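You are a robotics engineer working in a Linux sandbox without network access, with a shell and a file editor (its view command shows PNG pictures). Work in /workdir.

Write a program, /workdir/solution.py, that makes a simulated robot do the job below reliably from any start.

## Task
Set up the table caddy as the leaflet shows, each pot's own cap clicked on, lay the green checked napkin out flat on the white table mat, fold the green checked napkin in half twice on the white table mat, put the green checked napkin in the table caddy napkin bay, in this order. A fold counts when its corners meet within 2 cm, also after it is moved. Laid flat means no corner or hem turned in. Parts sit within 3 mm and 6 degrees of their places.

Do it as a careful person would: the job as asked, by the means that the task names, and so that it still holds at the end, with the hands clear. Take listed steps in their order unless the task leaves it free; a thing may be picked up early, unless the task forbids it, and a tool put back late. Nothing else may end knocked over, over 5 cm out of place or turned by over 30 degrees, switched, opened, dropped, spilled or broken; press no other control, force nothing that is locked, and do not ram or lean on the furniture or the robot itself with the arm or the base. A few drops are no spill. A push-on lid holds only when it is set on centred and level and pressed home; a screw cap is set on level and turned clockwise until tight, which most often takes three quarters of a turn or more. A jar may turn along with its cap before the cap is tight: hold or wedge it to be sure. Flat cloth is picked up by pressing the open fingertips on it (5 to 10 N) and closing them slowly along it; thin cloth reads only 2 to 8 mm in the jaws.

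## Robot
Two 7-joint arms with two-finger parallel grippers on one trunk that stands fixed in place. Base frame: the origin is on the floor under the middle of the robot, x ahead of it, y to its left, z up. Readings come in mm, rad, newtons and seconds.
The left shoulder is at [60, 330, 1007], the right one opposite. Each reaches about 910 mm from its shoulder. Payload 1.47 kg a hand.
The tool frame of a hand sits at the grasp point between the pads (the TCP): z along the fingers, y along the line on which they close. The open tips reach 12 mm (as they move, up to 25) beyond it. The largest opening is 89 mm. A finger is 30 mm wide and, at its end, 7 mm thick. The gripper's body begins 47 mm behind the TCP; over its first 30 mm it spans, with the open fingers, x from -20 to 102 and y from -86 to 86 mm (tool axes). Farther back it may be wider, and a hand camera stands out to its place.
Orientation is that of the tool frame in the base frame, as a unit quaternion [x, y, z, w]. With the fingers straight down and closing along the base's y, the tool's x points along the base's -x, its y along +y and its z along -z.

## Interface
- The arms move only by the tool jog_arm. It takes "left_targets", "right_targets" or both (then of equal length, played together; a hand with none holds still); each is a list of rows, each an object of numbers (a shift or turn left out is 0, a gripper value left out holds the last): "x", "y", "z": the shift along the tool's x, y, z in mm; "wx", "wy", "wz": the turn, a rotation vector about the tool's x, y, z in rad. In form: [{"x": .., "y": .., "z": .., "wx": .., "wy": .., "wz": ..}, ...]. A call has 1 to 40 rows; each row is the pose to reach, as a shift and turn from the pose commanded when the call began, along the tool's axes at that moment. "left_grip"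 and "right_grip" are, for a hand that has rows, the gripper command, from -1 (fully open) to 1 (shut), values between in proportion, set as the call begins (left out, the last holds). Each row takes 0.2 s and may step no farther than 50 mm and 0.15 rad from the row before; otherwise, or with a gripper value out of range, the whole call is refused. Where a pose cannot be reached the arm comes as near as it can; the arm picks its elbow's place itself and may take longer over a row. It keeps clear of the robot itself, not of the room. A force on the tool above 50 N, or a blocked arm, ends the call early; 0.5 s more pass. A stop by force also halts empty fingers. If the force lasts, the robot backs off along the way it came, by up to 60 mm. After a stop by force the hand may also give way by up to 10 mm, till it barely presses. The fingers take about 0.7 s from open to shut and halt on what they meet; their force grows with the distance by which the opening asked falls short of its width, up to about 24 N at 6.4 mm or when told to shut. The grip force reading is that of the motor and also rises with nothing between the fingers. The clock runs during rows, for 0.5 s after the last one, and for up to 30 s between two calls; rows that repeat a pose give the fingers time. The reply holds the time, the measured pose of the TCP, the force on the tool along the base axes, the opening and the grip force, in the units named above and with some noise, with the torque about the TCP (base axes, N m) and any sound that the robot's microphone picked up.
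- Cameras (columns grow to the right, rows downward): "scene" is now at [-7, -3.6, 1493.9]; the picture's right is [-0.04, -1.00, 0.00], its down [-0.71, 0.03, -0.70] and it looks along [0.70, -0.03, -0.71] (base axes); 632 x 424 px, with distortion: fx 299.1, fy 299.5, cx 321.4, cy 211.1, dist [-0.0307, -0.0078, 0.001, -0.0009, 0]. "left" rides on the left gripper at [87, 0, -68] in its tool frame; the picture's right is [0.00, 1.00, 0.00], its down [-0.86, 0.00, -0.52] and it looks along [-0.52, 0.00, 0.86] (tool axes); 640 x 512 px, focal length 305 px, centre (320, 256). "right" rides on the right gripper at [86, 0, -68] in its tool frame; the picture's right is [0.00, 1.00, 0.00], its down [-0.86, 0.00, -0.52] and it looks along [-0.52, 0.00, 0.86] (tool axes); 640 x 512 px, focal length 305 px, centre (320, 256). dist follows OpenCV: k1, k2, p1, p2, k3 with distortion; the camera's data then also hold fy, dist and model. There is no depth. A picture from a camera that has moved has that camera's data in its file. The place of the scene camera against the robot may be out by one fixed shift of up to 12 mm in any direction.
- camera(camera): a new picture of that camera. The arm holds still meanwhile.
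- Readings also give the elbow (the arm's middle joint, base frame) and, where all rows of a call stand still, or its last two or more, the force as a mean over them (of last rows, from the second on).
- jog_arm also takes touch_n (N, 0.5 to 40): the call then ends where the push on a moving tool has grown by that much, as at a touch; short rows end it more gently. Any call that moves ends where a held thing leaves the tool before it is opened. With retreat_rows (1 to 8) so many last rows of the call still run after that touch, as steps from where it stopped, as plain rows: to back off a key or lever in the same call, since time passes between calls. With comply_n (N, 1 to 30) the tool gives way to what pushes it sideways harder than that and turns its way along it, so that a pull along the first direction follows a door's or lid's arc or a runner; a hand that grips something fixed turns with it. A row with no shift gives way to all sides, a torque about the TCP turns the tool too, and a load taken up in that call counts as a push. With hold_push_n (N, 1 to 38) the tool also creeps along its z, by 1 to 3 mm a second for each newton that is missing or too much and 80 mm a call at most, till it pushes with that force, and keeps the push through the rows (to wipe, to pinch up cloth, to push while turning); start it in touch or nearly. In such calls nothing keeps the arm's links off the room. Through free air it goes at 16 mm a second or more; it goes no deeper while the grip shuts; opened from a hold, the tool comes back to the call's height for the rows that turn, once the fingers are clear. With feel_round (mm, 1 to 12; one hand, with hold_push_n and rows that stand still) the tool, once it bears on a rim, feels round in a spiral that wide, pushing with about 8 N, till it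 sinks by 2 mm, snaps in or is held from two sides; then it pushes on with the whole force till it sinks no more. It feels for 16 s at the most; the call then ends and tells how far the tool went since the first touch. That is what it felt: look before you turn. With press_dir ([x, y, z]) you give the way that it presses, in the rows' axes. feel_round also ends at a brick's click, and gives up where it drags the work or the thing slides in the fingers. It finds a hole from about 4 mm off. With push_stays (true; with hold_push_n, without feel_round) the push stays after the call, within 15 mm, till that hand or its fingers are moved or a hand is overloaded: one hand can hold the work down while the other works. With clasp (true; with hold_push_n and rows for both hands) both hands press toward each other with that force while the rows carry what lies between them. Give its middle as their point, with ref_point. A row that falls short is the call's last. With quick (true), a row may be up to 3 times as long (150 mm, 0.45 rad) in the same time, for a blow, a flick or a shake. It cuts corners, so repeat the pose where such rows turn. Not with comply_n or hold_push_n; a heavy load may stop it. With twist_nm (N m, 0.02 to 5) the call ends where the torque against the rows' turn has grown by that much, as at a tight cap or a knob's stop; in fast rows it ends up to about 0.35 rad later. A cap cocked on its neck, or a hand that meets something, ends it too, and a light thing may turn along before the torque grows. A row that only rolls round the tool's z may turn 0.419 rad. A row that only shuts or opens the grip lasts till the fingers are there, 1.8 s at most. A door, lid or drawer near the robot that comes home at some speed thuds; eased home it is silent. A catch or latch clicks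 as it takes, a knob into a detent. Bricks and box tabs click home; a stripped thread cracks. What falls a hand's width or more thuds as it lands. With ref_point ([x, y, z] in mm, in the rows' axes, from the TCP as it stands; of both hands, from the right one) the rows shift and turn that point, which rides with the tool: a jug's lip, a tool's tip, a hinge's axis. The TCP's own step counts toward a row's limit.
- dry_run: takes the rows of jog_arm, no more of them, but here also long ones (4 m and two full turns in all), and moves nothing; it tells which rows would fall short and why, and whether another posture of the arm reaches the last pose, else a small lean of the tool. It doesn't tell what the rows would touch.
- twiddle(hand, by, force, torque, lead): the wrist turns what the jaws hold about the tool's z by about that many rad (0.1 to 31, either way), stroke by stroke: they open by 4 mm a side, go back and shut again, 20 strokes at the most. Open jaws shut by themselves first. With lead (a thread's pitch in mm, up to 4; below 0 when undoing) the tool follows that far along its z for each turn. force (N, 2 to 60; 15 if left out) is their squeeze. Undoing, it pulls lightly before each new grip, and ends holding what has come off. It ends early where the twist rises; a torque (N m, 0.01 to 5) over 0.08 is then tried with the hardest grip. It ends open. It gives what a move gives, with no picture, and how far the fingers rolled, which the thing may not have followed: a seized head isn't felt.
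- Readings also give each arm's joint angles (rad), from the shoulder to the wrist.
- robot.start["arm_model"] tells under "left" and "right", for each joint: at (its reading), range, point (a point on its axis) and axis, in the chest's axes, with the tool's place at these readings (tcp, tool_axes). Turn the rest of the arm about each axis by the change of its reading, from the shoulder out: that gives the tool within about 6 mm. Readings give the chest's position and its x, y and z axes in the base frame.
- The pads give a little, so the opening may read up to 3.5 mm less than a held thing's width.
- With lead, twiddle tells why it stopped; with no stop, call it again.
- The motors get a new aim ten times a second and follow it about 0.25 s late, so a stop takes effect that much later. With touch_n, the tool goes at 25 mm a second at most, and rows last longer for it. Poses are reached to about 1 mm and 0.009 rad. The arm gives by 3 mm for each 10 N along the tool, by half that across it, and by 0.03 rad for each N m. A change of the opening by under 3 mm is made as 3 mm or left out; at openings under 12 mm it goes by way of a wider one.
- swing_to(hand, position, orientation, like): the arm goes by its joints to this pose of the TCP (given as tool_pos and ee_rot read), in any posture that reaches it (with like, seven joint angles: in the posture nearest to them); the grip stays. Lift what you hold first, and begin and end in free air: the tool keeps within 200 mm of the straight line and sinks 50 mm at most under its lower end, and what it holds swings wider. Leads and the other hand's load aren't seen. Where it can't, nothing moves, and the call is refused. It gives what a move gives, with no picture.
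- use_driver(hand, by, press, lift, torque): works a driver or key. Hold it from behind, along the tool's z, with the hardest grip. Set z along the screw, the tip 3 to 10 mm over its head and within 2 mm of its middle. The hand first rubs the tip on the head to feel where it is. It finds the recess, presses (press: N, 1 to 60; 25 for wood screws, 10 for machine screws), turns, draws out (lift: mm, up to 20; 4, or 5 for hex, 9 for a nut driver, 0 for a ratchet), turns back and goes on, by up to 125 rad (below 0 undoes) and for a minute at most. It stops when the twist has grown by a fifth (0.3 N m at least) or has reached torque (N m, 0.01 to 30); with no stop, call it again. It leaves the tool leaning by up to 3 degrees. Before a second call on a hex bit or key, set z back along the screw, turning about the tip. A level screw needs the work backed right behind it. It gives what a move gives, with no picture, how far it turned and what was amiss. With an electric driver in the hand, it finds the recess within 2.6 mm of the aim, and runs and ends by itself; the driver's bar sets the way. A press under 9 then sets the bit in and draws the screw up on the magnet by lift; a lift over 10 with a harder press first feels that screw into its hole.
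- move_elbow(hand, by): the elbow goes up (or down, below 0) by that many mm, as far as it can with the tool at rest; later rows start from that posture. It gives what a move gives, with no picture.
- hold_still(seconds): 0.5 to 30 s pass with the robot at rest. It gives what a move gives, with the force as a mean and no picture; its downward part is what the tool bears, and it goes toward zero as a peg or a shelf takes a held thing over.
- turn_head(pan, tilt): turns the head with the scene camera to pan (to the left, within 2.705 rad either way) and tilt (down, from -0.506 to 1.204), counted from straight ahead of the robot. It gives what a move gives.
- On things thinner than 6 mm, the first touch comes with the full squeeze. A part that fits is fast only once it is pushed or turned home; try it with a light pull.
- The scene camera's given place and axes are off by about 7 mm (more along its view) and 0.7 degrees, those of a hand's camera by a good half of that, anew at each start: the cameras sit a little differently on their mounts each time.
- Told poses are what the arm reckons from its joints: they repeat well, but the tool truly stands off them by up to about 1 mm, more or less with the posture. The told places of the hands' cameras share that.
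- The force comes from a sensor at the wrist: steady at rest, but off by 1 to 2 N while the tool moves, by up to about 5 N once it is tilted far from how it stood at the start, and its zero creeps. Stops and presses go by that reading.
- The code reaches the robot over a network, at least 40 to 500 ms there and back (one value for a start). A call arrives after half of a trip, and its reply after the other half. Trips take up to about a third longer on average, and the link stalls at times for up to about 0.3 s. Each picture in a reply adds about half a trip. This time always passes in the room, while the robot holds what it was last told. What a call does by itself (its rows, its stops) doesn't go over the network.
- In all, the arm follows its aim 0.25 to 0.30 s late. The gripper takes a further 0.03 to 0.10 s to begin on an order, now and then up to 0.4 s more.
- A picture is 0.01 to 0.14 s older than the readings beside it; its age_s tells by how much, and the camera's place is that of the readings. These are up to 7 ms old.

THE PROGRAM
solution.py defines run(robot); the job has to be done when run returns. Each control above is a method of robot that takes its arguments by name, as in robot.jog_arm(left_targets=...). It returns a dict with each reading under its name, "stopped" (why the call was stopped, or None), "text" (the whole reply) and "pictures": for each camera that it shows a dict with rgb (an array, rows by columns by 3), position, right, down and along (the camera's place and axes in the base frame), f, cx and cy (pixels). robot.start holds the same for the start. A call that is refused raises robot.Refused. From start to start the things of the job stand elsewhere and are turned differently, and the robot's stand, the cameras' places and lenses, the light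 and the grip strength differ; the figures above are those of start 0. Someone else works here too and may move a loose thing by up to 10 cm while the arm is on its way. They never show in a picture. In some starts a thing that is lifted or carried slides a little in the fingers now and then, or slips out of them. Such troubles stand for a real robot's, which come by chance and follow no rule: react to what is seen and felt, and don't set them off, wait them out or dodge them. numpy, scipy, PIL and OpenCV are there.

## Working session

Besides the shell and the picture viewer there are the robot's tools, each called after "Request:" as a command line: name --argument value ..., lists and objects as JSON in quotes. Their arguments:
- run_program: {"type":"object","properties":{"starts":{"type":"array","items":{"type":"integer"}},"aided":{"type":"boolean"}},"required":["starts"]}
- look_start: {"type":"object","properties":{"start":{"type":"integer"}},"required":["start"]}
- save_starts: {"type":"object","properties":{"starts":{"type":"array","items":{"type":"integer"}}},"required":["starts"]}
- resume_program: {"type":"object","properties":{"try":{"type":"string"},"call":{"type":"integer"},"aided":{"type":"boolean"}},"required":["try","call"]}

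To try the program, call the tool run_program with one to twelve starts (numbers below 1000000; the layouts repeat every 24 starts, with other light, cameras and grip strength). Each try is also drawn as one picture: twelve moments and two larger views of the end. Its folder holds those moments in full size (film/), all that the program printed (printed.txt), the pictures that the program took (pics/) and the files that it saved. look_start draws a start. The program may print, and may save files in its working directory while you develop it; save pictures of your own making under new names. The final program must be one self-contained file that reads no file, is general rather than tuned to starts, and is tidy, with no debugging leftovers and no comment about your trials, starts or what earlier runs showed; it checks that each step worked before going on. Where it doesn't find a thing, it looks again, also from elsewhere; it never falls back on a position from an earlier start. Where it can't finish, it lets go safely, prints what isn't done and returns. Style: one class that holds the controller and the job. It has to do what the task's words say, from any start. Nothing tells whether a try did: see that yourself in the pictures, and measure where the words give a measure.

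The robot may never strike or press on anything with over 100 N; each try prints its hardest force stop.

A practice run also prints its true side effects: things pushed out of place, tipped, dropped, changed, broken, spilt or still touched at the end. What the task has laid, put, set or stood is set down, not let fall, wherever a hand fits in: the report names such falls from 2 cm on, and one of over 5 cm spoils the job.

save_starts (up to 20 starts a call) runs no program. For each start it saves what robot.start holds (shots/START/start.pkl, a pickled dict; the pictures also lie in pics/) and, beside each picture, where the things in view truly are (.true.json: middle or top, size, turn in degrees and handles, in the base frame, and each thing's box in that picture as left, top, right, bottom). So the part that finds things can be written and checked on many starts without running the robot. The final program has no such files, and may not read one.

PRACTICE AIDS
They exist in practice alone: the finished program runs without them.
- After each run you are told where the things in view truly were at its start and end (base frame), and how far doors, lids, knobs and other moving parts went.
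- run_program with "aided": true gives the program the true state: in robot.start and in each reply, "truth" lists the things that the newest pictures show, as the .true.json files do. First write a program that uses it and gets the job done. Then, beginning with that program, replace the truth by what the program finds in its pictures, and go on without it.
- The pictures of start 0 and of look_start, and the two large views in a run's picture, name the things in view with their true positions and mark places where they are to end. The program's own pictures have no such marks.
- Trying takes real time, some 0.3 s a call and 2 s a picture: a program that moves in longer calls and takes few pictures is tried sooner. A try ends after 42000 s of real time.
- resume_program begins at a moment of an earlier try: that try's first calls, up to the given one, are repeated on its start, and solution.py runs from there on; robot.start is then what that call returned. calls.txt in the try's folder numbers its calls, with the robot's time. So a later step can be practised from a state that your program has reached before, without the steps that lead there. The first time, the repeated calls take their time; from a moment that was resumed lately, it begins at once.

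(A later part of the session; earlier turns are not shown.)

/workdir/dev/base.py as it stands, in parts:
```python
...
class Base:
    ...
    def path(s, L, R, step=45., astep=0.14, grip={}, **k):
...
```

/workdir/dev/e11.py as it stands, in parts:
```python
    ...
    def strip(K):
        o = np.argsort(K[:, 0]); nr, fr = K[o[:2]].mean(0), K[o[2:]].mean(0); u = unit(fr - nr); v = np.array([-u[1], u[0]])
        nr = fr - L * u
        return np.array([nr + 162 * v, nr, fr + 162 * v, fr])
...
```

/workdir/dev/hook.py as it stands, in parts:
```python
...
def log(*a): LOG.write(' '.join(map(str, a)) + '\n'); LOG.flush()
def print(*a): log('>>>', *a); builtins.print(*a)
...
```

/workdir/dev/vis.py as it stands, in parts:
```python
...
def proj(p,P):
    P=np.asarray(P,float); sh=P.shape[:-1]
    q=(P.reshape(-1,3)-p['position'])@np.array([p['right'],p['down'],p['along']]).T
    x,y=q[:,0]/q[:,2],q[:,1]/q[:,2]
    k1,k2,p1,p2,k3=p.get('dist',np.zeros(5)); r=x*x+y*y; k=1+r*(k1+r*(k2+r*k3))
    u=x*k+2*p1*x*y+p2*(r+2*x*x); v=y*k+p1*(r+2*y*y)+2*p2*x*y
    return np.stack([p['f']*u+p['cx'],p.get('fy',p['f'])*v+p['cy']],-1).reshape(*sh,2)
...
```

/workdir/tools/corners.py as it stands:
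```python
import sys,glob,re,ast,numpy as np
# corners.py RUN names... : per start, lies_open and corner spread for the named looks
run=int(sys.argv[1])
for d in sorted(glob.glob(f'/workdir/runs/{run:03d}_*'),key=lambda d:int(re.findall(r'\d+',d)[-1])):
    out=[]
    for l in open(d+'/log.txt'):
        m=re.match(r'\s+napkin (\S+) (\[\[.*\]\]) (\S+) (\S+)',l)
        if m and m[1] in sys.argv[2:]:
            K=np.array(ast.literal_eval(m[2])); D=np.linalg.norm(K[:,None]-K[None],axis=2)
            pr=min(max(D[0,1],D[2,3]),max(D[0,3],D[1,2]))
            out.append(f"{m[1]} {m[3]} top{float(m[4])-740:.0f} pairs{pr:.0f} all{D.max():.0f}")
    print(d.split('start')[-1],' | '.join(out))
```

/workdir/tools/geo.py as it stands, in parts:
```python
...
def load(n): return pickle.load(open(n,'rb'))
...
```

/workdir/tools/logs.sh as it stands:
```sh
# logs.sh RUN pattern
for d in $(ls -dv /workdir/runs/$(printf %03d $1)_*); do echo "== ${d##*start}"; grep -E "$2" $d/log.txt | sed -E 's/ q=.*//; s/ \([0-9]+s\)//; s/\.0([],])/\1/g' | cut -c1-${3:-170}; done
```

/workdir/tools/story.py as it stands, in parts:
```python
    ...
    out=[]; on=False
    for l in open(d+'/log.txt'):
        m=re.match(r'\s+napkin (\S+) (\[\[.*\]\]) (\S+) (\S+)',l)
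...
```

Request:
run_program --starts '[24,25,26,27,28,29,30,31,32,33]' --aided true

```text
start 24: the program ran to its end; ended at 292 s after 130 calls; force stops 0; side effects: none; picture: runs/023_start24/film.png
truly, at the start (base frame, mm): wooden table caddy middle [688.0, -230.0, 756.0], turned -96.0 degrees; salt cellar middle [579.0, -414.0, 778.0], turned 173.0 degrees; pepper pot middle [648.0, -422.0, 778.0], turned 173.0 degrees; toothpick pot middle [718.0, -430.0, 778.0], turned 173.0 degrees; white pot cap middle [640.0, -492.0, 755.0], turned 173.0 degrees; red pot cap middle [709.0, -500.0, 755.0], turned 173.0 degrees; green pot cap middle [570.0, -484.0, 755.0], turned 173.0 degrees; green checked napkin middle [688.0, 350.0, 759.0], its own corners [[692.0, 364.0, 741.0], [604.0, 409.0, 741.0], [657.0, 300.0, 741.0], [834.0, 322.0, 741.0]], 25% lying open; white table mat top [735.0, 79.0, 740.0], turned -90.0 degrees; table caddy napkin bay top [721.0, -233.0, 746.0], turned -96.0 degrees
truly, at the end (base frame, mm): wooden table caddy middle [688.0, -233.0, 756.0], turned -96.0 degrees; salt cellar middle [579.0, -414.0, 778.0], turned 173.0 degrees; pepper pot middle [648.0, -422.0, 778.0], turned 173.0 degrees; toothpick pot middle [718.0, -430.0, 778.0], turned 173.0 degrees; white pot cap middle [640.0, -492.0, 755.0], turned 173.0 degrees; red pot cap middle [709.0, -500.0, 755.0], turned 173.0 degrees; green pot cap middle [570.0, -484.0, 755.0], turned 173.0 degrees; green checked napkin middle [729.0, -249.0, 749.0], its own corners [[814.0, -173.0, 747.0], [799.0, -194.0, 759.0], [820.0, -193.0, 747.0], [822.0, -185.0, 747.0]], 27% lying open; white table mat top [735.0, 79.0, 740.0], turned -90.0 degrees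; table caddy napkin bay top [720.0, -236.0, 746.0], turned -96.0 degrees; little grey board middle [644.0, -457.0, 744.0], turned -97.0 degrees; table caddy leaflet middle [1026.0, -142.0, 873.0], turned -98.0 degrees

start 25: the program ran to its end; ended at 308 s after 130 calls; force stops 0; side effects: none; picture: runs/023_start25/film.png
truly, at the start (base frame, mm): wooden table caddy middle [696.0, -240.0, 756.0], turned -78.0 degrees; salt cellar middle [605.0, -418.0, 778.0], turned 180.0 degrees; pepper pot middle [675.0, -418.0, 778.0], turned 180.0 degrees; toothpick pot middle [745.0, -418.0, 778.0], turned 180.0 degrees; white pot cap middle [675.0, -488.0, 755.0], turned 180.0 degrees; red pot cap middle [745.0, -488.0, 755.0], turned 180.0 degrees; green pot cap middle [605.0, -488.0, 755.0], turned 180.0 degrees; green checked napkin middle [688.0, 350.0, 759.0], its own corners [[692.0, 364.0, 741.0], [604.0, 409.0, 741.0], [657.0, 300.0, 741.0], [834.0, 322.0, 741.0]], 25% lying open; white table mat top [735.0, 79.0, 740.0], turned -90.0 degrees; table caddy napkin bay top [728.0, -233.0, 746.0], turned -78.0 degrees
truly, at the end (base frame, mm): wooden table caddy middle [697.0, -243.0, 756.0], turned -79.0 degrees; salt cellar middle [605.0, -418.0, 778.0], turned 180.0 degrees; pepper pot middle [675.0, -418.0, 778.0], turned 180.0 degrees; toothpick pot middle [745.0, -418.0, 778.0], turned 180.0 degrees; white pot cap middle [675.0, -488.0, 755.0], turned 180.0 degrees; red pot cap middle [745.0, -488.0, 755.0], turned 180.0 degrees; green pot cap middle [605.0, -488.0, 755.0], turned 180.0 degrees; green checked napkin middle [747.0, -245.0, 755.0], its own corners [[799.0, -189.0, 748.0], [814.0, -187.0, 782.0], [740.0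, -184.0, 746.0], [803.0, -213.0, 748.0]], 22% lying open; white table mat top [735.0, 79.0, 740.0], turned -90.0 degrees; table caddy napkin bay top [730.0, -237.0, 746.0], turned -79.0 degrees; little grey board middle [675.0, -453.0, 744.0], turned -90.0 degrees

start 26: the program ran to its end; ended at 295 s after 131 calls; force stops 0; side effects: none; picture: runs/023_start26/film.png
truly, at the start (base frame, mm): wooden table caddy middle [729.0, -226.0, 756.0], turned -98.0 degrees; salt cellar middle [620.0, -430.0, 778.0], turned -173.0 degrees; pepper pot middle [689.0, -422.0, 778.0], turned -173.0 degrees; toothpick pot middle [759.0, -414.0, 778.0], turned -173.0 degrees; white pot cap middle [697.0, -491.0, 755.0], turned -173.0 degrees; red pot cap middle [767.0, -483.0, 755.0], turned -173.0 degrees; green pot cap middle [628.0, -499.0, 755.0], turned -173.0 degrees; green checked napkin middle [688.0, 350.0, 759.0], its own corners [[692.0, 364.0, 741.0], [604.0, 409.0, 741.0], [657.0, 300.0, 741.0], [834.0, 322.0, 741.0]], 25% lying open; white table mat top [735.0, 79.0, 740.0], turned -90.0 degrees; table caddy napkin bay top [762.0, -231.0, 746.0], turned -98.0 degrees
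truly, at the end (base frame, mm): wooden table caddy middle [729.0, -226.0, 756.0], turned -98.0 degrees; salt cellar middle [620.0, -430.0, 778.0], turned -173.0 degrees; pepper pot middle [689.0, -422.0, 778.0], turned -173.0 degrees; toothpick pot middle [759.0, -414.0, 778.0], turned -173.0 degrees; white pot cap middle [697.0, -491.0, 755.0], turned -173.0 degrees; red pot cap middle [767.0, -483.0, 755.0], turned -173.0 degrees; green pot cap middle [628.0, -499.0, 755.0], turned -173.0 degrees; green checked napkin middle [772.0, -249.0, 750.0], its own corners [[812.0, -176.0, 749.0], [862.0, -183.0, 752.0], [817.0, -230.0, 747.0], [827.0, -186.0, 749.0]], 25% lying open; white table mat top [735.0, 79.0, 740.0], turned -90.0 degrees; table caddy napkin bay top [762.0, -231.0, 746.0], turned -98.0 degrees; little grey board middle [693.0, -457.0, 744.0], turned -83.0 degrees

start 27: the program ran to its end; ended at 218 s after 100 calls; force stops 0; side effects: green napkin is still touched; picture: runs/023_start27/film.png
truly, at the start (base frame, mm): wooden table caddy middle [700.0, -219.0, 756.0], turned -100.0 degrees; salt cellar middle [574.0, -427.0, 778.0], turned -173.0 degrees; pepper pot middle [644.0, -418.0, 778.0], turned -173.0 degrees; toothpick pot middle [713.0, -410.0, 778.0], turned -173.0 degrees; white pot cap middle [652.0, -488.0, 755.0], turned -173.0 degrees; red pot cap middle [722.0, -479.0, 755.0], turned -173.0 degrees; green pot cap middle [583.0, -496.0, 755.0], turned -173.0 degrees; green checked napkin middle [688.0, 350.0, 759.0], its own corners [[692.0, 364.0, 741.0], [604.0, 409.0, 741.0], [657.0, 300.0, 741.0], [834.0, 322.0, 741.0]], 25% lying open; white table mat top [735.0, 79.0, 740.0], turned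 -90.0 degrees; table caddy napkin bay top [733.0, -225.0, 746.0], turned -100.0 degrees; little grey board middle [648.0, -453.0, 744.0], turned -83.0 degrees
truly, at the end (base frame, mm): wooden table caddy middle [700.0, -219.0, 756.0], turned -100.0 degrees; toothpick pot middle [713.0, -410.0, 778.0], turned -173.0 degrees; red pot cap middle [722.0, -479.0, 755.0], turned -173.0 degrees; green checked napkin middle [638.0, 65.0, 745.0], its own corners [[492.0, 8.0, 770.0], [509.0, -10.0, 744.0], [811.0, -11.0, 741.0], [787.0, 46.0, 760.0]], 48% lying open; white table mat top [735.0, 79.0, 740.0], turned -90.0 degrees; table caddy napkin bay top [733.0, -225.0, 746.0], turned -100.0 degrees
CRASH he fingers')
RuntimeError: the napkin is not in the fingers

start 28: the program ran to its end; ended at 283 s after 130 calls; force stops 0; side effects: none; picture: runs/023_start28/film.png
truly, at the start (base frame, mm): wooden table caddy middle [713.0, -215.0, 756.0], turned -83.0 degrees; salt cellar middle [606.0, -400.0, 778.0], turned 166.0 degrees; pepper pot middle [673.0, -417.0, 778.0], turned 166.0 degrees; toothpick pot middle [741.0, -434.0, 778.0], turned 166.0 degrees; white pot cap middle [656.0, -485.0, 755.0], turned 166.0 degrees; red pot cap middle [724.0, -502.0, 755.0], turned 166.0 degrees; green pot cap middle [589.0, -468.0, 755.0], turned 166.0 degrees; green checked napkin middle [688.0, 350.0, 759.0], its own corners [[692.0, 364.0, 741.0], [604.0, 409.0, 741.0], [657.0, 300.0, 741.0], [834.0, 322.0, 741.0]], 25% lying open; white table mat top [735.0, 79.0, 740.0], turned -90.0 degrees; table caddy napkin bay top [746.0, -210.0, 746.0], turned -83.0 degrees
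truly, at the end (base frame, mm): wooden table caddy middle [713.0, -215.0, 756.0], turned -83.0 degrees; salt cellar middle [606.0, -400.0, 778.0], turned 166.0 degrees; pepper pot middle [673.0, -417.0, 778.0], turned 166.0 degrees; toothpick pot middle [741.0, -434.0, 778.0], turned 166.0 degrees; white pot cap middle [656.0, -485.0, 755.0], turned 166.0 degrees; red pot cap middle [724.0, -502.0, 755.0], turned 166.0 degrees; green pot cap middle [589.0, -468.0, 755.0], turned 166.0 degrees; green checked napkin middle [756.0, -216.0, 752.0], its own corners [[743.0, -131.0, 749.0], [817.0, -138.0, 780.0], [786.0, -168.0, 760.0], [745.0, -140.0, 748.0]], 24% lying open; white table mat top [735.0, 79.0, 740.0], turned -90.0 degrees; table caddy napkin bay top [746.0, -210.0, 746.0], turned -83.0 degrees; little grey board middle [665.0, -451.0, 744.0], turned -104.0 degrees; table caddy leaflet middle [1021.0, -103.0, 873.0], turned -100.0 degrees

start 29: the program ran to its end; ended at 295 s after 131 calls; force stops 0; side effects: none; picture: runs/023_start29/film.png
truly, at the start (base frame, mm): wooden table caddy middle [733.0, -250.0, 756.0], turned -91.0 degrees; salt cellar middle [605.0, -418.0, 778.0], turned 180.0 degrees; pepper pot middle [675.0, -418.0, 778.0], turned 180.0 degrees; toothpick pot middle [745.0, -418.0, 778.0], turned 180.0 degrees; white pot cap middle [675.0, -488.0, 755.0], turned 180.0 degrees; red pot cap middle [745.0, -488.0, 755.0], turned 180.0 degrees; green pot cap middle [605.0, -488.0, 755.0], turned 180.0 degrees; green checked napkin middle [688.0, 350.0, 759.0], its own corners [[692.0, 364.0, 741.0], [604.0, 409.0, 741.0], [657.0, 300.0, 741.0], [834.0, 322.0, 741.0]], 25% lying open; white table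 mat top [735.0, 79.0, 740.0], turned -90.0 degrees; table caddy napkin bay top [766.0, -250.0, 746.0], turned -91.0 degrees
truly, at the end (base frame, mm): wooden table caddy middle [734.0, -254.0, 756.0], turned -91.0 degrees; salt cellar middle [605.0, -418.0, 778.0], turned 180.0 degrees; pepper pot middle [675.0, -418.0, 778.0], turned 180.0 degrees; toothpick pot middle [745.0, -418.0, 778.0], turned 180.0 degrees; white pot cap middle [675.0, -488.0, 755.0], turned 180.0 degrees; red pot cap middle [745.0, -488.0, 755.0], turned 180.0 degrees; green pot cap middle [605.0, -488.0, 755.0], turned 180.0 degrees; green checked napkin middle [778.0, -267.0, 755.0], its own corners [[844.0, -189.0, 758.0], [844.0, -223.0, 771.0], [857.0, -254.0, 747.0], [870.0, -218.0, 747.0]], 24% lying open; white table mat top [735.0, 79.0, 740.0], turned -90.0 degrees; table caddy napkin bay top [767.0, -255.0, 746.0], turned -91.0 degrees; little grey board middle [675.0, -453.0, 744.0], turned -90.0 degrees

start 30: the program ran to its end; ended at 298 s after 130 calls; force stops 0; side effects: none; picture: runs/023_start30/film.png
truly, at the start (base frame, mm): wooden table caddy middle [692.0, -217.0, 756.0], turned -82.0 degrees; salt cellar middle [600.0, -424.0, 778.0], turned -178.0 degrees; pepper pot middle [670.0, -422.0, 778.0], turned -178.0 degrees; toothpick pot middle [740.0, -420.0, 778.0], turned -178.0 degrees; white pot cap middle [672.0, -492.0, 755.0], turned -178.0 degrees; red pot cap middle [742.0, -490.0, 755.0], turned -178.0 degrees; green pot cap middle [602.0, -494.0, 755.0], turned -178.0 degrees; green checked napkin middle [688.0, 350.0, 759.0], its own corners [[692.0, 364.0, 741.0], [604.0, 409.0, 741.0], [657.0, 300.0, 741.0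], [834.0, 322.0, 741.0]], 25% lying open; white table mat top [735.0, 79.0, 740.0], turned -90.0 degrees; table caddy napkin bay top [725.0, -213.0, 746.0], turned -82.0 degrees
truly, at the end (base frame, mm): wooden table caddy middle [694.0, -221.0, 756.0], turned -82.0 degrees; salt cellar middle [600.0, -424.0, 778.0], turned -178.0 degrees; pepper pot middle [670.0, -422.0, 778.0], turned -178.0 degrees; toothpick pot middle [740.0, -420.0, 778.0], turned -178.0 degrees; white pot cap middle [672.0, -492.0, 755.0], turned -178.0 degrees; red pot cap middle [742.0, -490.0, 755.0], turned -178.0 degrees; green pot cap middle [602.0, -494.0, 755.0], turned -178.0 degrees; green checked napkin middle [744.0, -228.0, 751.0], its own corners [[757.0, -142.0, 747.0], [809.0, -148.0, 760.0], [806.0, -166.0, 747.0], [812.0, -187.0, 790.0]], 25% lying open; white table mat top [735.0, 79.0, 740.0], turned -90.0 degrees; table caddy napkin bay top [726.0, -217.0, 746.0], turned -82.0 degrees; little grey board middle [671.0, -457.0, 744.0], turned -88.0 degrees; table caddy leaflet middle [1018.0, -93.0, 873.0], turned -97.0 degrees

start 31: the program ran to its end; ended at 102 s after 45 calls; force stops 0; side effects: none; picture: runs/023_start31/film.png
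truly, at the start (base frame, mm): wooden table caddy middle [702.0, -218.0, 756.0], turned -71.0 degrees; salt cellar middle [603.0, -422.0, 778.0], turned -176.0 degrees; pepper pot middle [673.0, -418.0, 778.0], turned -176.0 degrees; toothpick pot middle [743.0, -413.0, 778.0], turned -176.0 degrees; white pot cap middle [678.0, -487.0, 755.0], turned -176.0 degrees; red pot cap middle [748.0, -483.0, 755.0], turned -176.0 degrees; green pot cap middle [608.0, -492.0, 755.0], turned -176.0 degrees; green checked napkin middle [688.0, 350.0, 759.0], its own corners [[692.0, 364.0, 741.0], [604.0, 409.0, 741.0], [657.0, 300.0, 741.0], [834.0, 322.0, 741.0]], 25% lying open; white table mat top [735.0, 79.0, 740.0], turned -90.0 degrees; table caddy napkin bay top [733.0, -208.0, 746.0], turned -71.0 degrees
truly, at the end (base frame, mm): wooden table caddy middle [702.0, -218.0, 756.0], turned -71.0 degrees; salt cellar middle [603.0, -422.0, 778.0], turned -176.0 degrees; pepper pot middle [673.0, -418.0, 778.0], turned -176.0 degrees; toothpick pot middle [743.0, -413.0, 778.0], turned -176.0 degrees; white pot cap middle [678.0, -487.0, 755.0], turned -176.0 degrees; red pot cap middle [748.0, -483.0, 755.0], turned -176.0 degrees; green pot cap middle [608.0, -492.0, 755.0], turned -176.0 degrees; green checked napkin middle [622.0, 126.0, 737.0], its own corners [[494.0, -30.0, 694.0], [780.0, -40.0, 747.0], [743.0, 282.0, 741.0], [501.0, 291.0, 692.0]], 83% lying open; white table mat top [735.0, 79.0, 740.0], turned -90.0 degrees; table caddy napkin bay top [733.0, -208.0, 746.0], turned -71.0 degrees
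CRASH  is out of reach')
RuntimeError: the napkin is out of reach

start 32: the program ran to its end; ended at 300 s after 130 calls; force stops 0; side effects: none; picture: runs/023_start32/film.png
truly, at the start (base frame, mm): wooden table caddy middle [725.0, -229.0, 756.0], turned -82.0 degrees; salt cellar middle [621.0, -428.0, 778.0], turned -172.0 degrees; pepper pot middle [691.0, -419.0, 778.0], turned -172.0 degrees; toothpick pot middle [760.0, -409.0, 778.0], turned -172.0 degrees; white pot cap middle [700.0, -488.0, 755.0], turned -172.0 degrees; red pot cap middle [770.0, -478.0, 755.0], turned -172.0 degrees; green pot cap middle [631.0, -498.0, 755.0], turned -172.0 degrees; green checked napkin middle [688.0, 350.0, 759.0], its own corners [[692.0, 364.0, 741.0], [604.0, 409.0, 741.0], [657.0, 300.0, 741.0], [834.0, 322.0, 741.0]], 25% lying open; white table mat top [735.0, 79.0, 740.0], turned -90.0 degrees; table caddy napkin bay top [758.0, -224.0, 746.0], turned -82.0 degrees
truly, at the end (base frame, mm): wooden table caddy middle [725.0, -229.0, 756.0], turned -82.0 degrees; salt cellar middle [621.0, -428.0, 778.0], turned -172.0 degrees; pepper pot middle [691.0, -419.0, 778.0], turned -172.0 degrees; toothpick pot middle [760.0, -409.0, 778.0], turned -172.0 degrees; white pot cap middle [700.0, -488.0, 755.0], turned -172.0 degrees; red pot cap middle [770.0, -478.0, 755.0], turned -172.0 degrees; green pot cap middle [631.0, -498.0, 755.0], turned -172.0 degrees; green checked napkin middle [782.0, -244.0, 752.0], its own corners [[794.0, -146.0, 747.0], [843.0, -165.0, 747.0], [844.0, -205.0, 747.0], [820.0, -185.0, 748.0]], 25% lying open; white table mat top [735.0, 79.0, 740.0], turned -90.0 degrees; table caddy napkin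 bay top [758.0, -224.0, 746.0], turned -82.0 degrees; little grey board middle [696.0, -453.0, 744.0], turned -82.0 degrees

start 33: the program ran to its end; ended at 298 s after 130 calls; force stops 0; side effects: none; picture: runs/023_start33/film.png
truly, at the start (base frame, mm): wooden table caddy middle [723.0, -243.0, 756.0], turned -93.0 degrees; salt cellar middle [581.0, -423.0, 778.0], turned 180.0 degrees; pepper pot middle [651.0, -423.0, 778.0], turned 180.0 degrees; toothpick pot middle [721.0, -423.0, 778.0], turned 180.0 degrees; white pot cap middle [650.0, -493.0, 755.0], turned 180.0 degrees; red pot cap middle [720.0, -493.0, 755.0], turned 180.0 degrees; green pot cap middle [580.0, -493.0, 755.0], turned 180.0 degrees; green checked napkin middle [688.0, 350.0, 759.0], its own corners [[692.0, 364.0, 741.0], [604.0, 409.0, 741.0], [657.0, 300.0, 741.0], [834.0, 322.0, 741.0]], 25% lying open; white table mat top [735.0, 79.0, 740.0], turned -90.0 degrees; table caddy napkin bay top [756.0, -245.0, 746.0], turned -93.0 degrees
truly, at the end (base frame, mm): wooden table caddy middle [723.0, -244.0, 756.0], turned -93.0 degrees; salt cellar middle [581.0, -423.0, 778.0], turned 180.0 degrees; pepper pot middle [651.0, -423.0, 778.0], turned 180.0 degrees; toothpick pot middle [721.0, -423.0, 778.0], turned 180.0 degrees; white pot cap middle [650.0, -493.0, 755.0], turned 180.0 degrees; red pot cap middle [720.0, -493.0, 755.0], turned 180.0 degrees; green pot cap middle [580.0, -493.0, 755.0], turned 180.0 degrees; green checked napkin middle [770.0, -255.0, 750.0], its own corners [[793.0, -173.0, 747.0], [850.0, -178.0, 757.0], [860.0, -214.0, 747.0], [852.0, -206.0, 777.0]], 27% lying open; white table mat top [735.0, 79.0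, 740.0], turned -90.0 degrees; table caddy napkin bay top [756.0, -245.0, 746.0], turned -93.0 degrees; little grey board middle [651.0, -458.0, 744.0], turned -90.0 degrees
```

```bash
cd /workdir; bash tools/logs.sh 23 'VAR' | paste - - | cut -c1-60; python3 tools/corners.py 23 flat fold1 turned fold2 end; python3 tools/multi.py 23 5 0.62 470,950,-130,370 flat fold1
```

```text
== 24	   VAR 19.0 753 14 closed
== 25	   VAR 19.0 758 24 closed
== 26	   VAR 25.0 764 40 open
== 27	   VAR 25.0 753 14 closed
== 28	   VAR 25.0 758 24 open
== 29	   VAR 19.0 758 24 open
== 30	   VAR 19.0 753 14 open
== 31	   VAR 19.0 753 14 closed
== 32	   VAR 25.0 764 40 closed
== 33	   VAR 25.0 753 14 closed
24 flat 0.98 top12 pairs325 all462 | fold1 0.5 top27 pairs31 all330 | turned 0.51 top17 pairs26 all335 | fold2 0.27 top22 pairs29 all33 | end 0.27 top24 pairs24 all28
25 flat 0.87 top26 pairs271 all415 | fold1 0.49 top21 pairs39 all316 | turned 0.5 top17 pairs40 all325 | fold2 0.26 top25 pairs29 all41 | end 0.22 top49 pairs69 all82
26 flat 0.93 top30 pairs329 all467 | fold1 0.46 top17 pairs54 all328 | turned 0.47 top17 pairs54 all328 | fold2 0.26 top20 pairs24 all63 | end 0.25 top25 pairs51 all65
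27 flat 0.88 top22 pairs293 all433 | fold1 0.51 top29 pairs67 all324 | turned 0.52 top28 pairs64 all325
28 flat 0.86 top22 pairs268 all418 | fold1 0.47 top34 pairs51 all327 | turned 0.46 top34 pairs49 all327 | fold2 0.25 top20 pairs11 all57 | end 0.24 top40 pairs48 all81
29 flat 0.87 top25 pairs264 all417 | fold1 0.51 top18 pairs31 all329 | turned 0.5 top17 pairs33 all333 | fold2 0.27 top25 pairs44 all46 | end 0.24 top51 pairs38 all67
30 flat 0.93 top19 pairs331 all468 | fold1 0.47 top17 pairs53 all332 | turned 0.45 top18 pairs53 all333 | fold2 0.25 top29 pairs20 all63 | end 0.25 top50 pairs54 all83
31 
32 flat 0.89 top25 pairs282 all420 | fold1 0.46 top22 pairs48 all331 | turned 0.45 top22 pairs48 all335 | fold2 0.22 top39 pairs41 all80 | end 0.25 top46 pairs47 all77
33 flat 0.92 top24 pairs331 all466 | fold1 0.48 top23 pairs57 all331 | turned 0.49 top23 pairs57 all337 | fold2 0.26 top17 pairs18 all68 | end 0.27 top37 pairs58 all79
```

View /workdir/view/a.png

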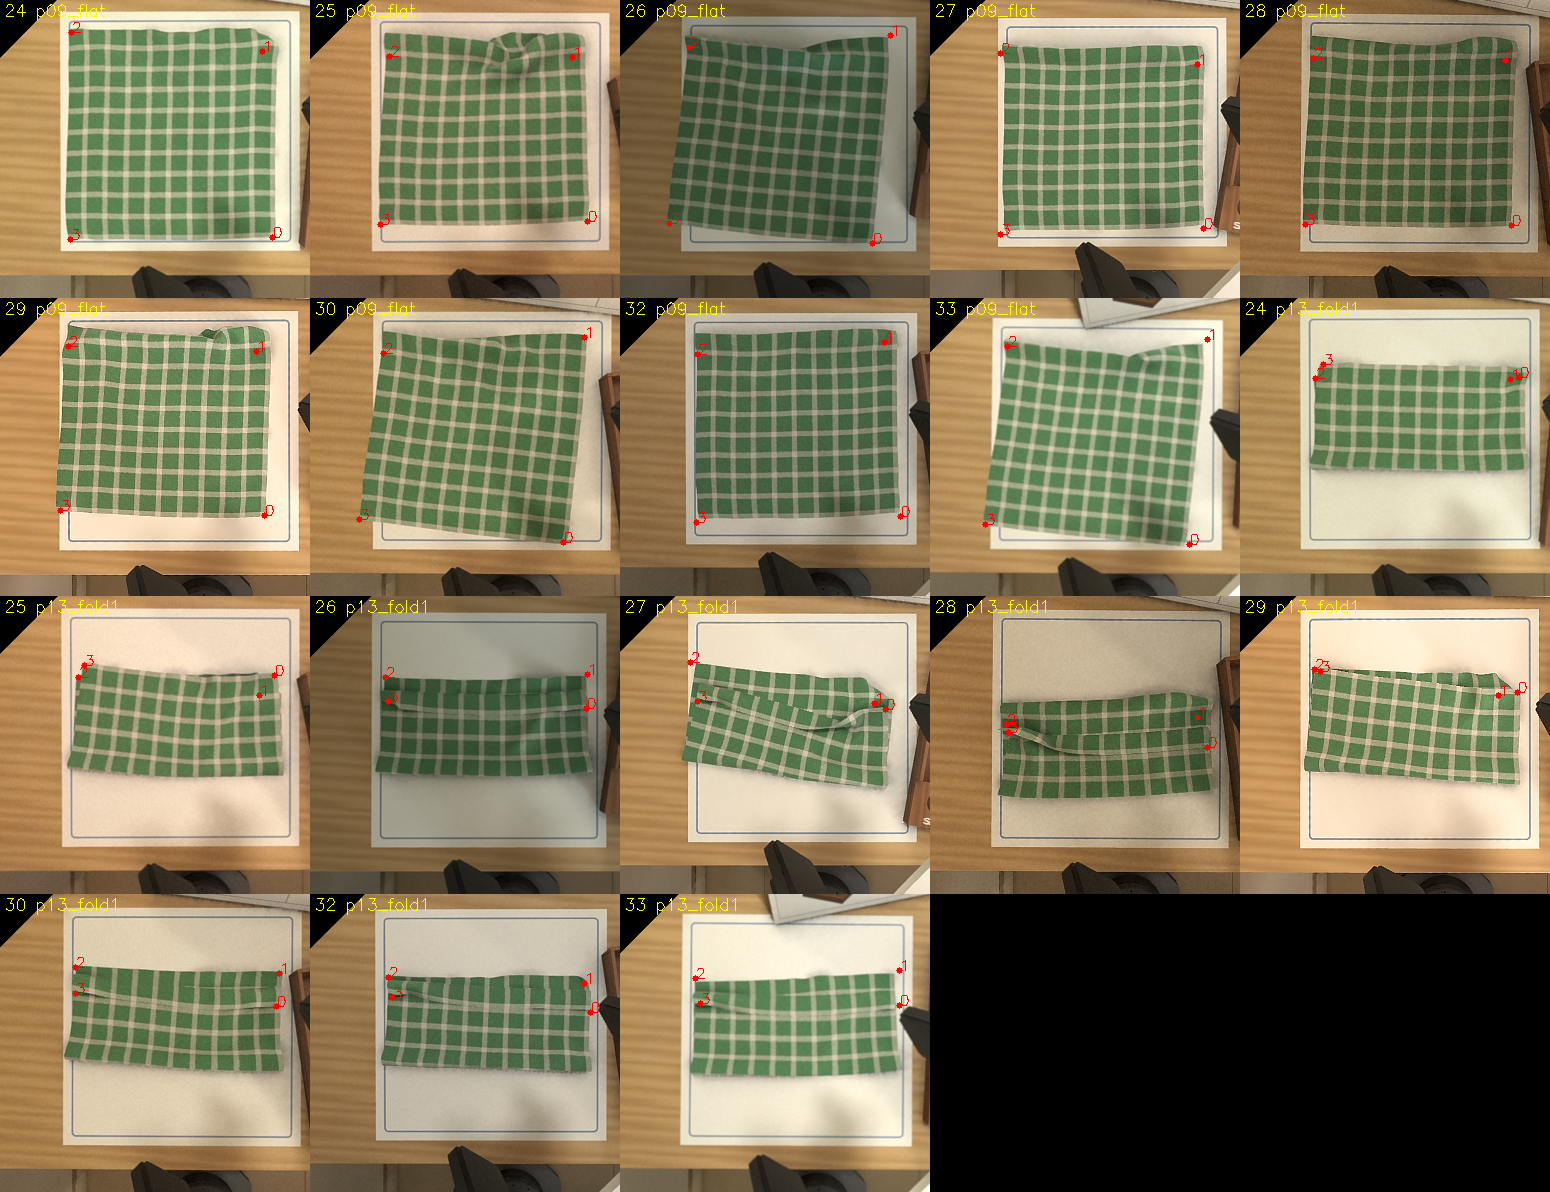

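```bash
cd /workdir && cat > tools/stage.py <<'EOF'
import sys,glob,re,ast
# stage.py RUN starts(comma) regex : compact log lines
for s in sys.argv[2].split(','):
    print('==',s)
    for l in open(glob.glob(f'/workdir/runs/{int(sys.argv[1]):03d}_start{s}')[0]+'/log.txt'):
        if re.search(sys.argv[3],l):
            l=re.sub(r'\.0\b','',l.strip()); l=re.sub(r' t=\d+| e=-?\d+|napkin ','',l).replace(', ',',')
            print(' ',l[:int(sys.argv[4]) if len(sys.argv)>4 else 170])
EOF
python3 tools/stage.py 23 24,26,29,30,33 'napkin (laid|edge|Sscoop|Sfold|fold1|fold2|Sput|end)|shift<scoop|move<fold' 135 | awk '!/^  #/ || !seen[substr($0,3,4) NR]++' | head -110
```

```text
== 24
  laid [[500,-55,690],[748,-51,741],[766,257,742],[499,265,693]] 0.82 767
  edge [[492,-78,732],[807,-68,741],[820,247,741],[490,245,730]] 0.97 748
  #68 shift<scoop l[521,235,757,90,50,0] w=1.5 Fz=0 r[518,-62,759,-82,48,18] w=1.5 Fz=0
  Sscoop [[509,-77,767],[807,-68,741],[820,247,741],[503,231,773]] 0.96 773
  #69 move<fold l[807,228,753,90,22,0] w=1.5 Fz=0.1 r[806,-69,755,-87,21,16] w=1.5 Fz=1.5
  Sfold [[802,-84,765],[819,-64,740],[820,247,741],[798,224,774]] 0.47 774
  #70 move<fold l[777,227,864,90,22,0] w=13.7 Fz=0.4 r[777,-70,861,-87,22,16] w=13.7 Fz=0.1
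  fold1 [[822,-81,767],[818,-67,740],[820,248,741],[842,235,743]] 0.5 767
  edge [[490,-31,746],[507,-18,741],[829,-18,741],[815,-40,743]] 0.51 757
  #97 shift<scoop l[521,115,757,90,50,0] w=1.9 Fz=0 r[519,-16,760,-82,48,18] w=1.9 Fz=0.1
  Sscoop [[508,-29,769],[521,-17,757],[829,-18,741],[815,-40,743]] 0.49 772
  #98 move<fold l[819,107,755,90,31,0] w=1.9 Fz=2.1 r[820,-24,754,-86,30,17] w=1.9 Fz=0.4
  Sfold [[813,-36,765],[822,-24,750],[855,-18,741],[846,-40,741]] 0.25 773
  #99 move<fold l[789,108,862,90,31,0] w=14.1 Fz=0 r[791,-23,863,-86,30,17] w=14.1 Fz=0.5
  fold2 [[858,-37,741],[829,-27,752],[854,-17,741],[845,-40,741]] 0.27 762
  edge [[657,-34,741],[628,-26,752],[655,-15,741],[646,-38,741]] 0.27 762
  #119 shift<scoop r[517,51,760,-82,48,18] w=3 Fz=0
  Sscoop [[661,-35,741],[632,-26,752],[658,-16,741],[649,-39,741]] 0.25 774
  Sput_in_bay [[814,-170,747],[798,-191,759],[820,-190,747],[822,-182,747]] 0.25 786
  end [[814,-173,747],[799,-194,759],[820,-193,747],[822,-185,747]] 0.27 764
== 26
  laid [[500,-55,692],[784,-63,741],[741,260,741],[502,268,693]] 0.82 761
  edge [[488,-74,730],[819,-78,741],[818,249,741],[489,255,727]] 0.98 753
  #68 shift<scoop l[521,240,758,90,50,0] w=2 Fz=-0.7 r[518,-66,761,-82,48,18] w=1.6 Fz=0.1
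  Sscoop [[506,-73,770],[819,-78,741],[818,249,741],[521,240,757]] 0.95 770
  #69 move<fold l[795,233,764,90,20,0] w=2 Fz=-0.3 r[798,-64,764,-87,20,16] w=1.6 Fz=0
  Sfold [[793,-71,779],[823,-78,741],[818,249,741],[794,232,764]] 0.46 783
  #70 move<fold l[764,233,874,90,20,0] w=40 Fz=-0.5 r[768,-64,875,-87,19,17] w=39.6 Fz=-0.1
  fold1 [[769,-76,743],[823,-78,741],[819,248,741],[780,244,743]] 0.46 757
  edge [[486,22,737],[487,-32,729],[816,-28,741],[813,18,743]] 0.47 757
  #98 shift<scoop l[521,117,757,90,49,0] w=2 Fz=-0.4 r[518,-15,760,-83,48,18] w=2 Fz=0
  Sscoop [[507,29,768],[505,-31,771],[816,-28,741],[813,17,743]] 0.45 772
  #99 move<fold l[800,112,764,90,25,0] w=2 Fz=-0.2 r[798,-8,764,-86,25,16] w=2 Fz=0.1
  Sfold [[795,34,778],[791,-25,780],[816,-29,741],[816,18,746]] 0.22 784
  #100 move<fold l[771,112,875,90,25,0] w=40 Fz=0.4 r[768,-10,874,-86,24,17] w=40 Fz=0.4
  fold2 [[837,30,741],[836,-32,741],[816,-29,741],[816,19,743]] 0.26 760
  edge [[649,33,741],[647,-29,741],[628,-26,741],[627,22,743]] 0.25 758
  #120 shift<scoop r[519,55,760,-82,49,18] w=4 Fz=-0.2
  Sscoop [[655,33,741],[653,-30,741],[639,-25,741],[638,24,742]] 0.25 781
  Sput_in_bay [[813,-176,748],[862,-183,753],[816,-230,747],[827,-186,750]] 0.23 804
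  end [[812,-176,749],[862,-183,752],[817,-230,747],[827,-186,749]] 0.25 765
== 29
  laid [[496,-56,690],[714,-42,741],[765,250,741],[501,266,692]] 0.76 771
  edge [[493,-84,739],[790,-46,741],[818,248,742],[489,248,729]] 0.98 755
  #68 shift<scoop l[521,240,757,90,50,0] w=12.4 Fz=0.2 r[517,-73,760,-83,48,18] w=1.6 Fz=0.4
  Sscoop [[511,-80,765],[790,-46,741],[818,248,742],[506,245,762]] 0.96 769
  #69 move<fold l[803,237,756,90,15,0] w=12 Fz=0.5 r[779,-64,758,-88,15,16] w=1.6 Fz=-0.2
  Sfold [[776,-72,766],[789,-46,741],[830,251,744],[794,243,769]] 0.5 772
  #70 move<fold l[772,238,868,90,15,0] w=24 Fz=-0.1 r[749,-65,869,-88,14,16] w=23.6 Fz=-0.5
  fold1 [[795,-77,749],[790,-47,741],[831,250,741],[829,240,756]] 0.51 758
  edge [[480,-17,738],[515,-16,742],[819,-48,741],[806,-48,752]] 0.51 757
  #98 shift<scoop l[521,113,757,90,50,0] w=2 Fz=0.5 r[518,-20,760,-83,49,18] w=2 Fz=0.4
  Sscoop [[499,-10,776],[524,-18,748],[819,-48,741],[806,-48,752]] 0.48 776
  #99 move<fold l[804,97,758,90,24,0] w=2 Fz=0.2 r[798,-18,757,-86,23,17] w=2.4 Fz=0.6
  Sfold [[788,-9,779],[796,-19,747],[821,-51,741],[809,-52,746]] 0.24 785
  #100 move<fold l[775,97,869,90,24,0] w=24 Fz=0.5 r[766,-18,868,-86,23,17] w=24.4 Fz=-0.1
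  fold2 [[840,-19,741],[799,-25,755],[821,-51,741],[809,-53,743]] 0.27 765
  edge [[666,-18,741],[626,-24,754],[648,-50,741],[636,-52,743]] 0.27 764
  #120 shift<scoop r[517,36,759,-83,48,18] w=2.8 Fz=0.4
  Sscoop [[668,-20,741],[628,-29,755],[649,-52,741],[637,-53,742]] 0.26 772
  Sput_in_bay [[843,-186,759],[843,-220,771],[857,-250,747],[869,-214,747]] 0.24 795
  end [[844,-189,758],[844,-223,771],[857,-254,747],[870,-218,747]] 0.24 791
== 30
  laid [[493,-49,690],[781,-61,742],[751,264,741],[499,273,693]] 0.82 758
  edge [[489,-71,732],[822,-79,742],[826,249,741],[493,259,733]] 0.99 749
  #68 shift<scoop l[522,243,757,90,50,0] w=1.5 Fz=0.5 r[518,-61,760,-83,48,18] w=1.5 Fz=-1.1
  Sscoop [[509,-69,768],[822,-79,742],[827,249,741],[506,254,770]] 0.97 770
  #69 move<fold l[814,232,754,90,22,0] w=1.5 Fz=-0.1 r[807,-62,755,-87,22,17] w=1.5 Fz=2.5
  Sfold [[802,-70,767],[825,-80,743],[833,248,741],[806,243,773]] 0.46 774
  #70 move<fold l[785,232,863,90,22,0] w=13.5 Fz=0.1 r[776,-62,861,-87,21,16] w=13.5 Fz=-0.1
  fold1 [[769,-76,743],[822,-81,743],[832,248,741],[790,249,755]] 0.47 757
  edge [[489,30,738],[491,-26,737],[823,-16,741],[819,29,745]] 0.46 757
  #97 shift<scoop l[521,113,758,90,50,0] w=2.1 Fz=0.5 r[518,-6,760,-83,49,18] w=2.1 Fz=-1
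  Sscoop [[517,30,779],[509,-25,768],[823,-16,741],[819,29,746]] 0.44 779
  #98 move<fold l[806,106,754,90,29,0] w=2.1 Fz=3.2 r[804,5,754,-86,28,17] w=2.1 Fz=0
  Sfold [[805,44,770],[797,-15,765],[829,-19,741],[829,26,744]] 0.23 772
  #99 move<fold l[775,107,861,90,29,0] w=14.1 Fz=0.6 r[774,4,862,-86,28,17] w=14.1 Fz=-0.7
  fold2 [[841,42,741],[825,-19,742],[830,-17,741],[828,27,743]] 0.25 769
  edge [[659,44,741],[643,-17,743],[647,-15,741],[646,29,743]] 0.24 768
  #119 shift<scoop r[519,67,760,-83,48,18] w=2.7 Fz=-1
  Sscoop [[659,40,742],[638,-24,742],[650,-17,741],[650,28,743]] 0.23 783
  Sput_in_bay [[756,-138,747],[808,-144,760],[805,-162,747],[810,-184,790]] 0.23 798
  end [[757,-142,747],[809,-148,760],[806,-166,747],[812,-187,790]] 0.25 790
== 33
  laid [[497,-56,692],[783,-54,745],[744,261,741],[501,268,693]] 0.79 759
  edge [[485,-77,734],[816,-80,746],[817,246,741],[489,251,727]] 0.98 748
  #68 shift<scoop l[522,235,757,90,50,0] w=1.6 Fz=-0.2 r[519,-65,760,-82,49,18] w=1.6 Fz=-0.5
  Sscoop [[505,-76,771],[816,-80,746],[813,248,741],[502,233,774]] 0.95 774
  #69 move<fold l[794,227,754,90,20,0] w=1.6 Fz=0 r[801,-65,753,-87,20,17] w=1.6 Fz=0.7
  Sfold [[794,-76,770],[827,-80,747],[813,248,741],[784,226,779]] 0.48 779
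  #70 move<fold l[764,228,862,90,20,0] w=13.7 Fz=0.1 r[770,-65,862,-87,19,16] w=13.7 Fz=-0.5
  fold1 [[770,-80,745],[827,-80,746],[813,248,741],[774,240,763]] 0.48 763
  edge [[486,24,736],[487,-33,736],[821,-26,741],[811,16,761]] 0.49 761
  #97 shift<scoop l[522,108,758,90,50,0] w=1.9 Fz=-0.1 r[519,-16,760,-83,48,18] w=1.6 Fz=-0.1
  Sscoop [[510,30,773],[508,-33,769],[821,-26,741],[811,14,763]] 0.46 774
  #98 move<fold l[802,106,758,90,27,0] w=2.4 Fz=3.1 r[804,-7,755,-86,27,17] w=1.6 Fz=1.7
  Sfold [[802,37,770],[797,-24,768],[822,-30,740],[824,20,746]] 0.23 780
  #99 move<fold l[770,110,858,90,27,0] w=14.4 Fz=-0.3 r[775,-7,862,-86,26,16] w=13.7 Fz=0.2
  fold2 [[841,32,741],[838,-36,741],[823,-30,741],[825,23,743]] 0.26 757
  edge [[654,35,741],[649,-34,741],[636,-28,741],[638,25,743]] 0.26 754
  #119 shift<scoop r[506,62,747,-82,46,18] w=10.8 Fz=-6.9
  Sscoop [[654,35,741],[650,-34,741],[636,-28,741],[638,25,743]] 0.25 765
  Sput_in_bay [[793,-173,747],[850,-178,757],[860,-214,747],[851,-206,778]] 0.24 800
  end [[793,-173,747],[850,-178,757],[860,-214,747],[852,-206,777]] 0.27 777
```

```bash
cd /workdir
for r in 10 12 18; do python3 tools/corners.py $r flat fold1 | sed -E 's/ all[0-9]+//g; s/pairs[0-9]{3}//' | tr '\n' ';'; echo; done; python3 - <<'EOF'
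import pickle,glob,cv2,numpy as np
ims=[]
for key in ('p12_Sfold','p11_Sscoop'):
  for s in (24,26,29,30,33):
    D=pickle.load(open(glob.glob(f'/workdir/runs/023_start{s}/{key}.pkl')[0],'rb'))
    import sys; sys.path.insert(0,'/workdir/tools')
    from geo import proj
    c=np.array(proj(D['pic'],np.array([[700 if 'fold' in key else 600,85,750.]]))).ravel().astype(int)
    im=D['pic']['rgb'][max(c[1]-55,0):c[1]+55,c[0]-78:c[0]+78,::-1]
    o=np.zeros((110,156,3),np.uint8); o[:im.shape[0],:im.shape[1]]=im
    ims.append(cv2.resize(o,None,fx=2,fy=2,interpolation=cv2.INTER_CUBIC))
cv2.imwrite('/workdir/view/a.png',np.vstack([np.hstack(ims[:5]),np.hstack(ims[5:])]))
EOF
```

```text
0 flat 0.32 top52  | fold1 0.28 top57 pairs98;1 flat 0.99 top11  | fold1 0.5 top16 pairs8;2 flat 0.97 top8  | fold1 0.5 top15 pairs2;3 flat 0.99 top7  | fold1 0.5 top10 pairs4;4 flat 0.98 top7  | fold1 0.51 top15 pairs3;5 flat 0.99 top7  | fold1 0.52 top13 pairs2;6 flat 0.99 top7  | fold1 0.48 top24 pairs2;7 flat 0.98 top8  | fold1 0.49 top16 pairs5;8 flat 0.97 top9  | fold1 0.49 top16 pairs3;9 flat 0.5 top30 ;10 flat 0.98 top10  | fold1 0.5 top21 pairs4;11 flat 0.97 top8  | fold1 0.49 top17 pairs8;
0 flat 0.98 top18  | fold1 0.47 top47 pairs265;1 flat 0.98 top10  | fold1 0.49 top15 pairs4;2 flat 1.0 top6  | fold1 0.51 top13 pairs2;3 flat 0.92 top17  | fold1 0.51 top30 pairs60;4 flat 0.97 top7  | fold1 0.49 top16 pairs10;5 flat 0.98 top11  | fold1 0.49 top15 pairs3;6 flat 0.99 top8  | fold1 0.5 top15 pairs7;7 flat 0.99 top6  | fold1 0.5 top15 pairs5;8 flat 0.98 top17  | fold1 0.49 top17 pairs12;9 flat 0.98 top14  | fold1 0.5 top14 pairs13;10 flat 0.97 top9  | fold1 0.49 top16 pairs8;11 flat 0.98 top6  | fold1 0.5 top15 pairs3;
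0 flat 0.98 top7  | fold1 0.49 top16 pairs7;1 flat 0.98 top7  | fold1 0.49 top17 pairs13;2 flat 0.87 top15  | fold1 0.49 top50 pairs254;3 flat 0.98 top7  | fold1 0.51 top28 pairs64;4 flat 0.98 top7  | fold1 0.49 top15 pairs5;5 flat 0.99 top6  | fold1 0.49 top16 pairs5;6 flat 0.97 top7  | fold1 0.49 top16 pairs8;7 flat 0.97 top15  | fold1 0.52 top17 pairs54;8 flat 0.97 top9  | fold1 0.49 top14 pairs6;9 flat 0.99 top10  | fold1 0.49 top15 pairs4;10 flat 0.99 top9  | fold1 0.49 top17 pairs3;11 flat 0.91 top14  | fold1 0.51 top45 pairs264;
```

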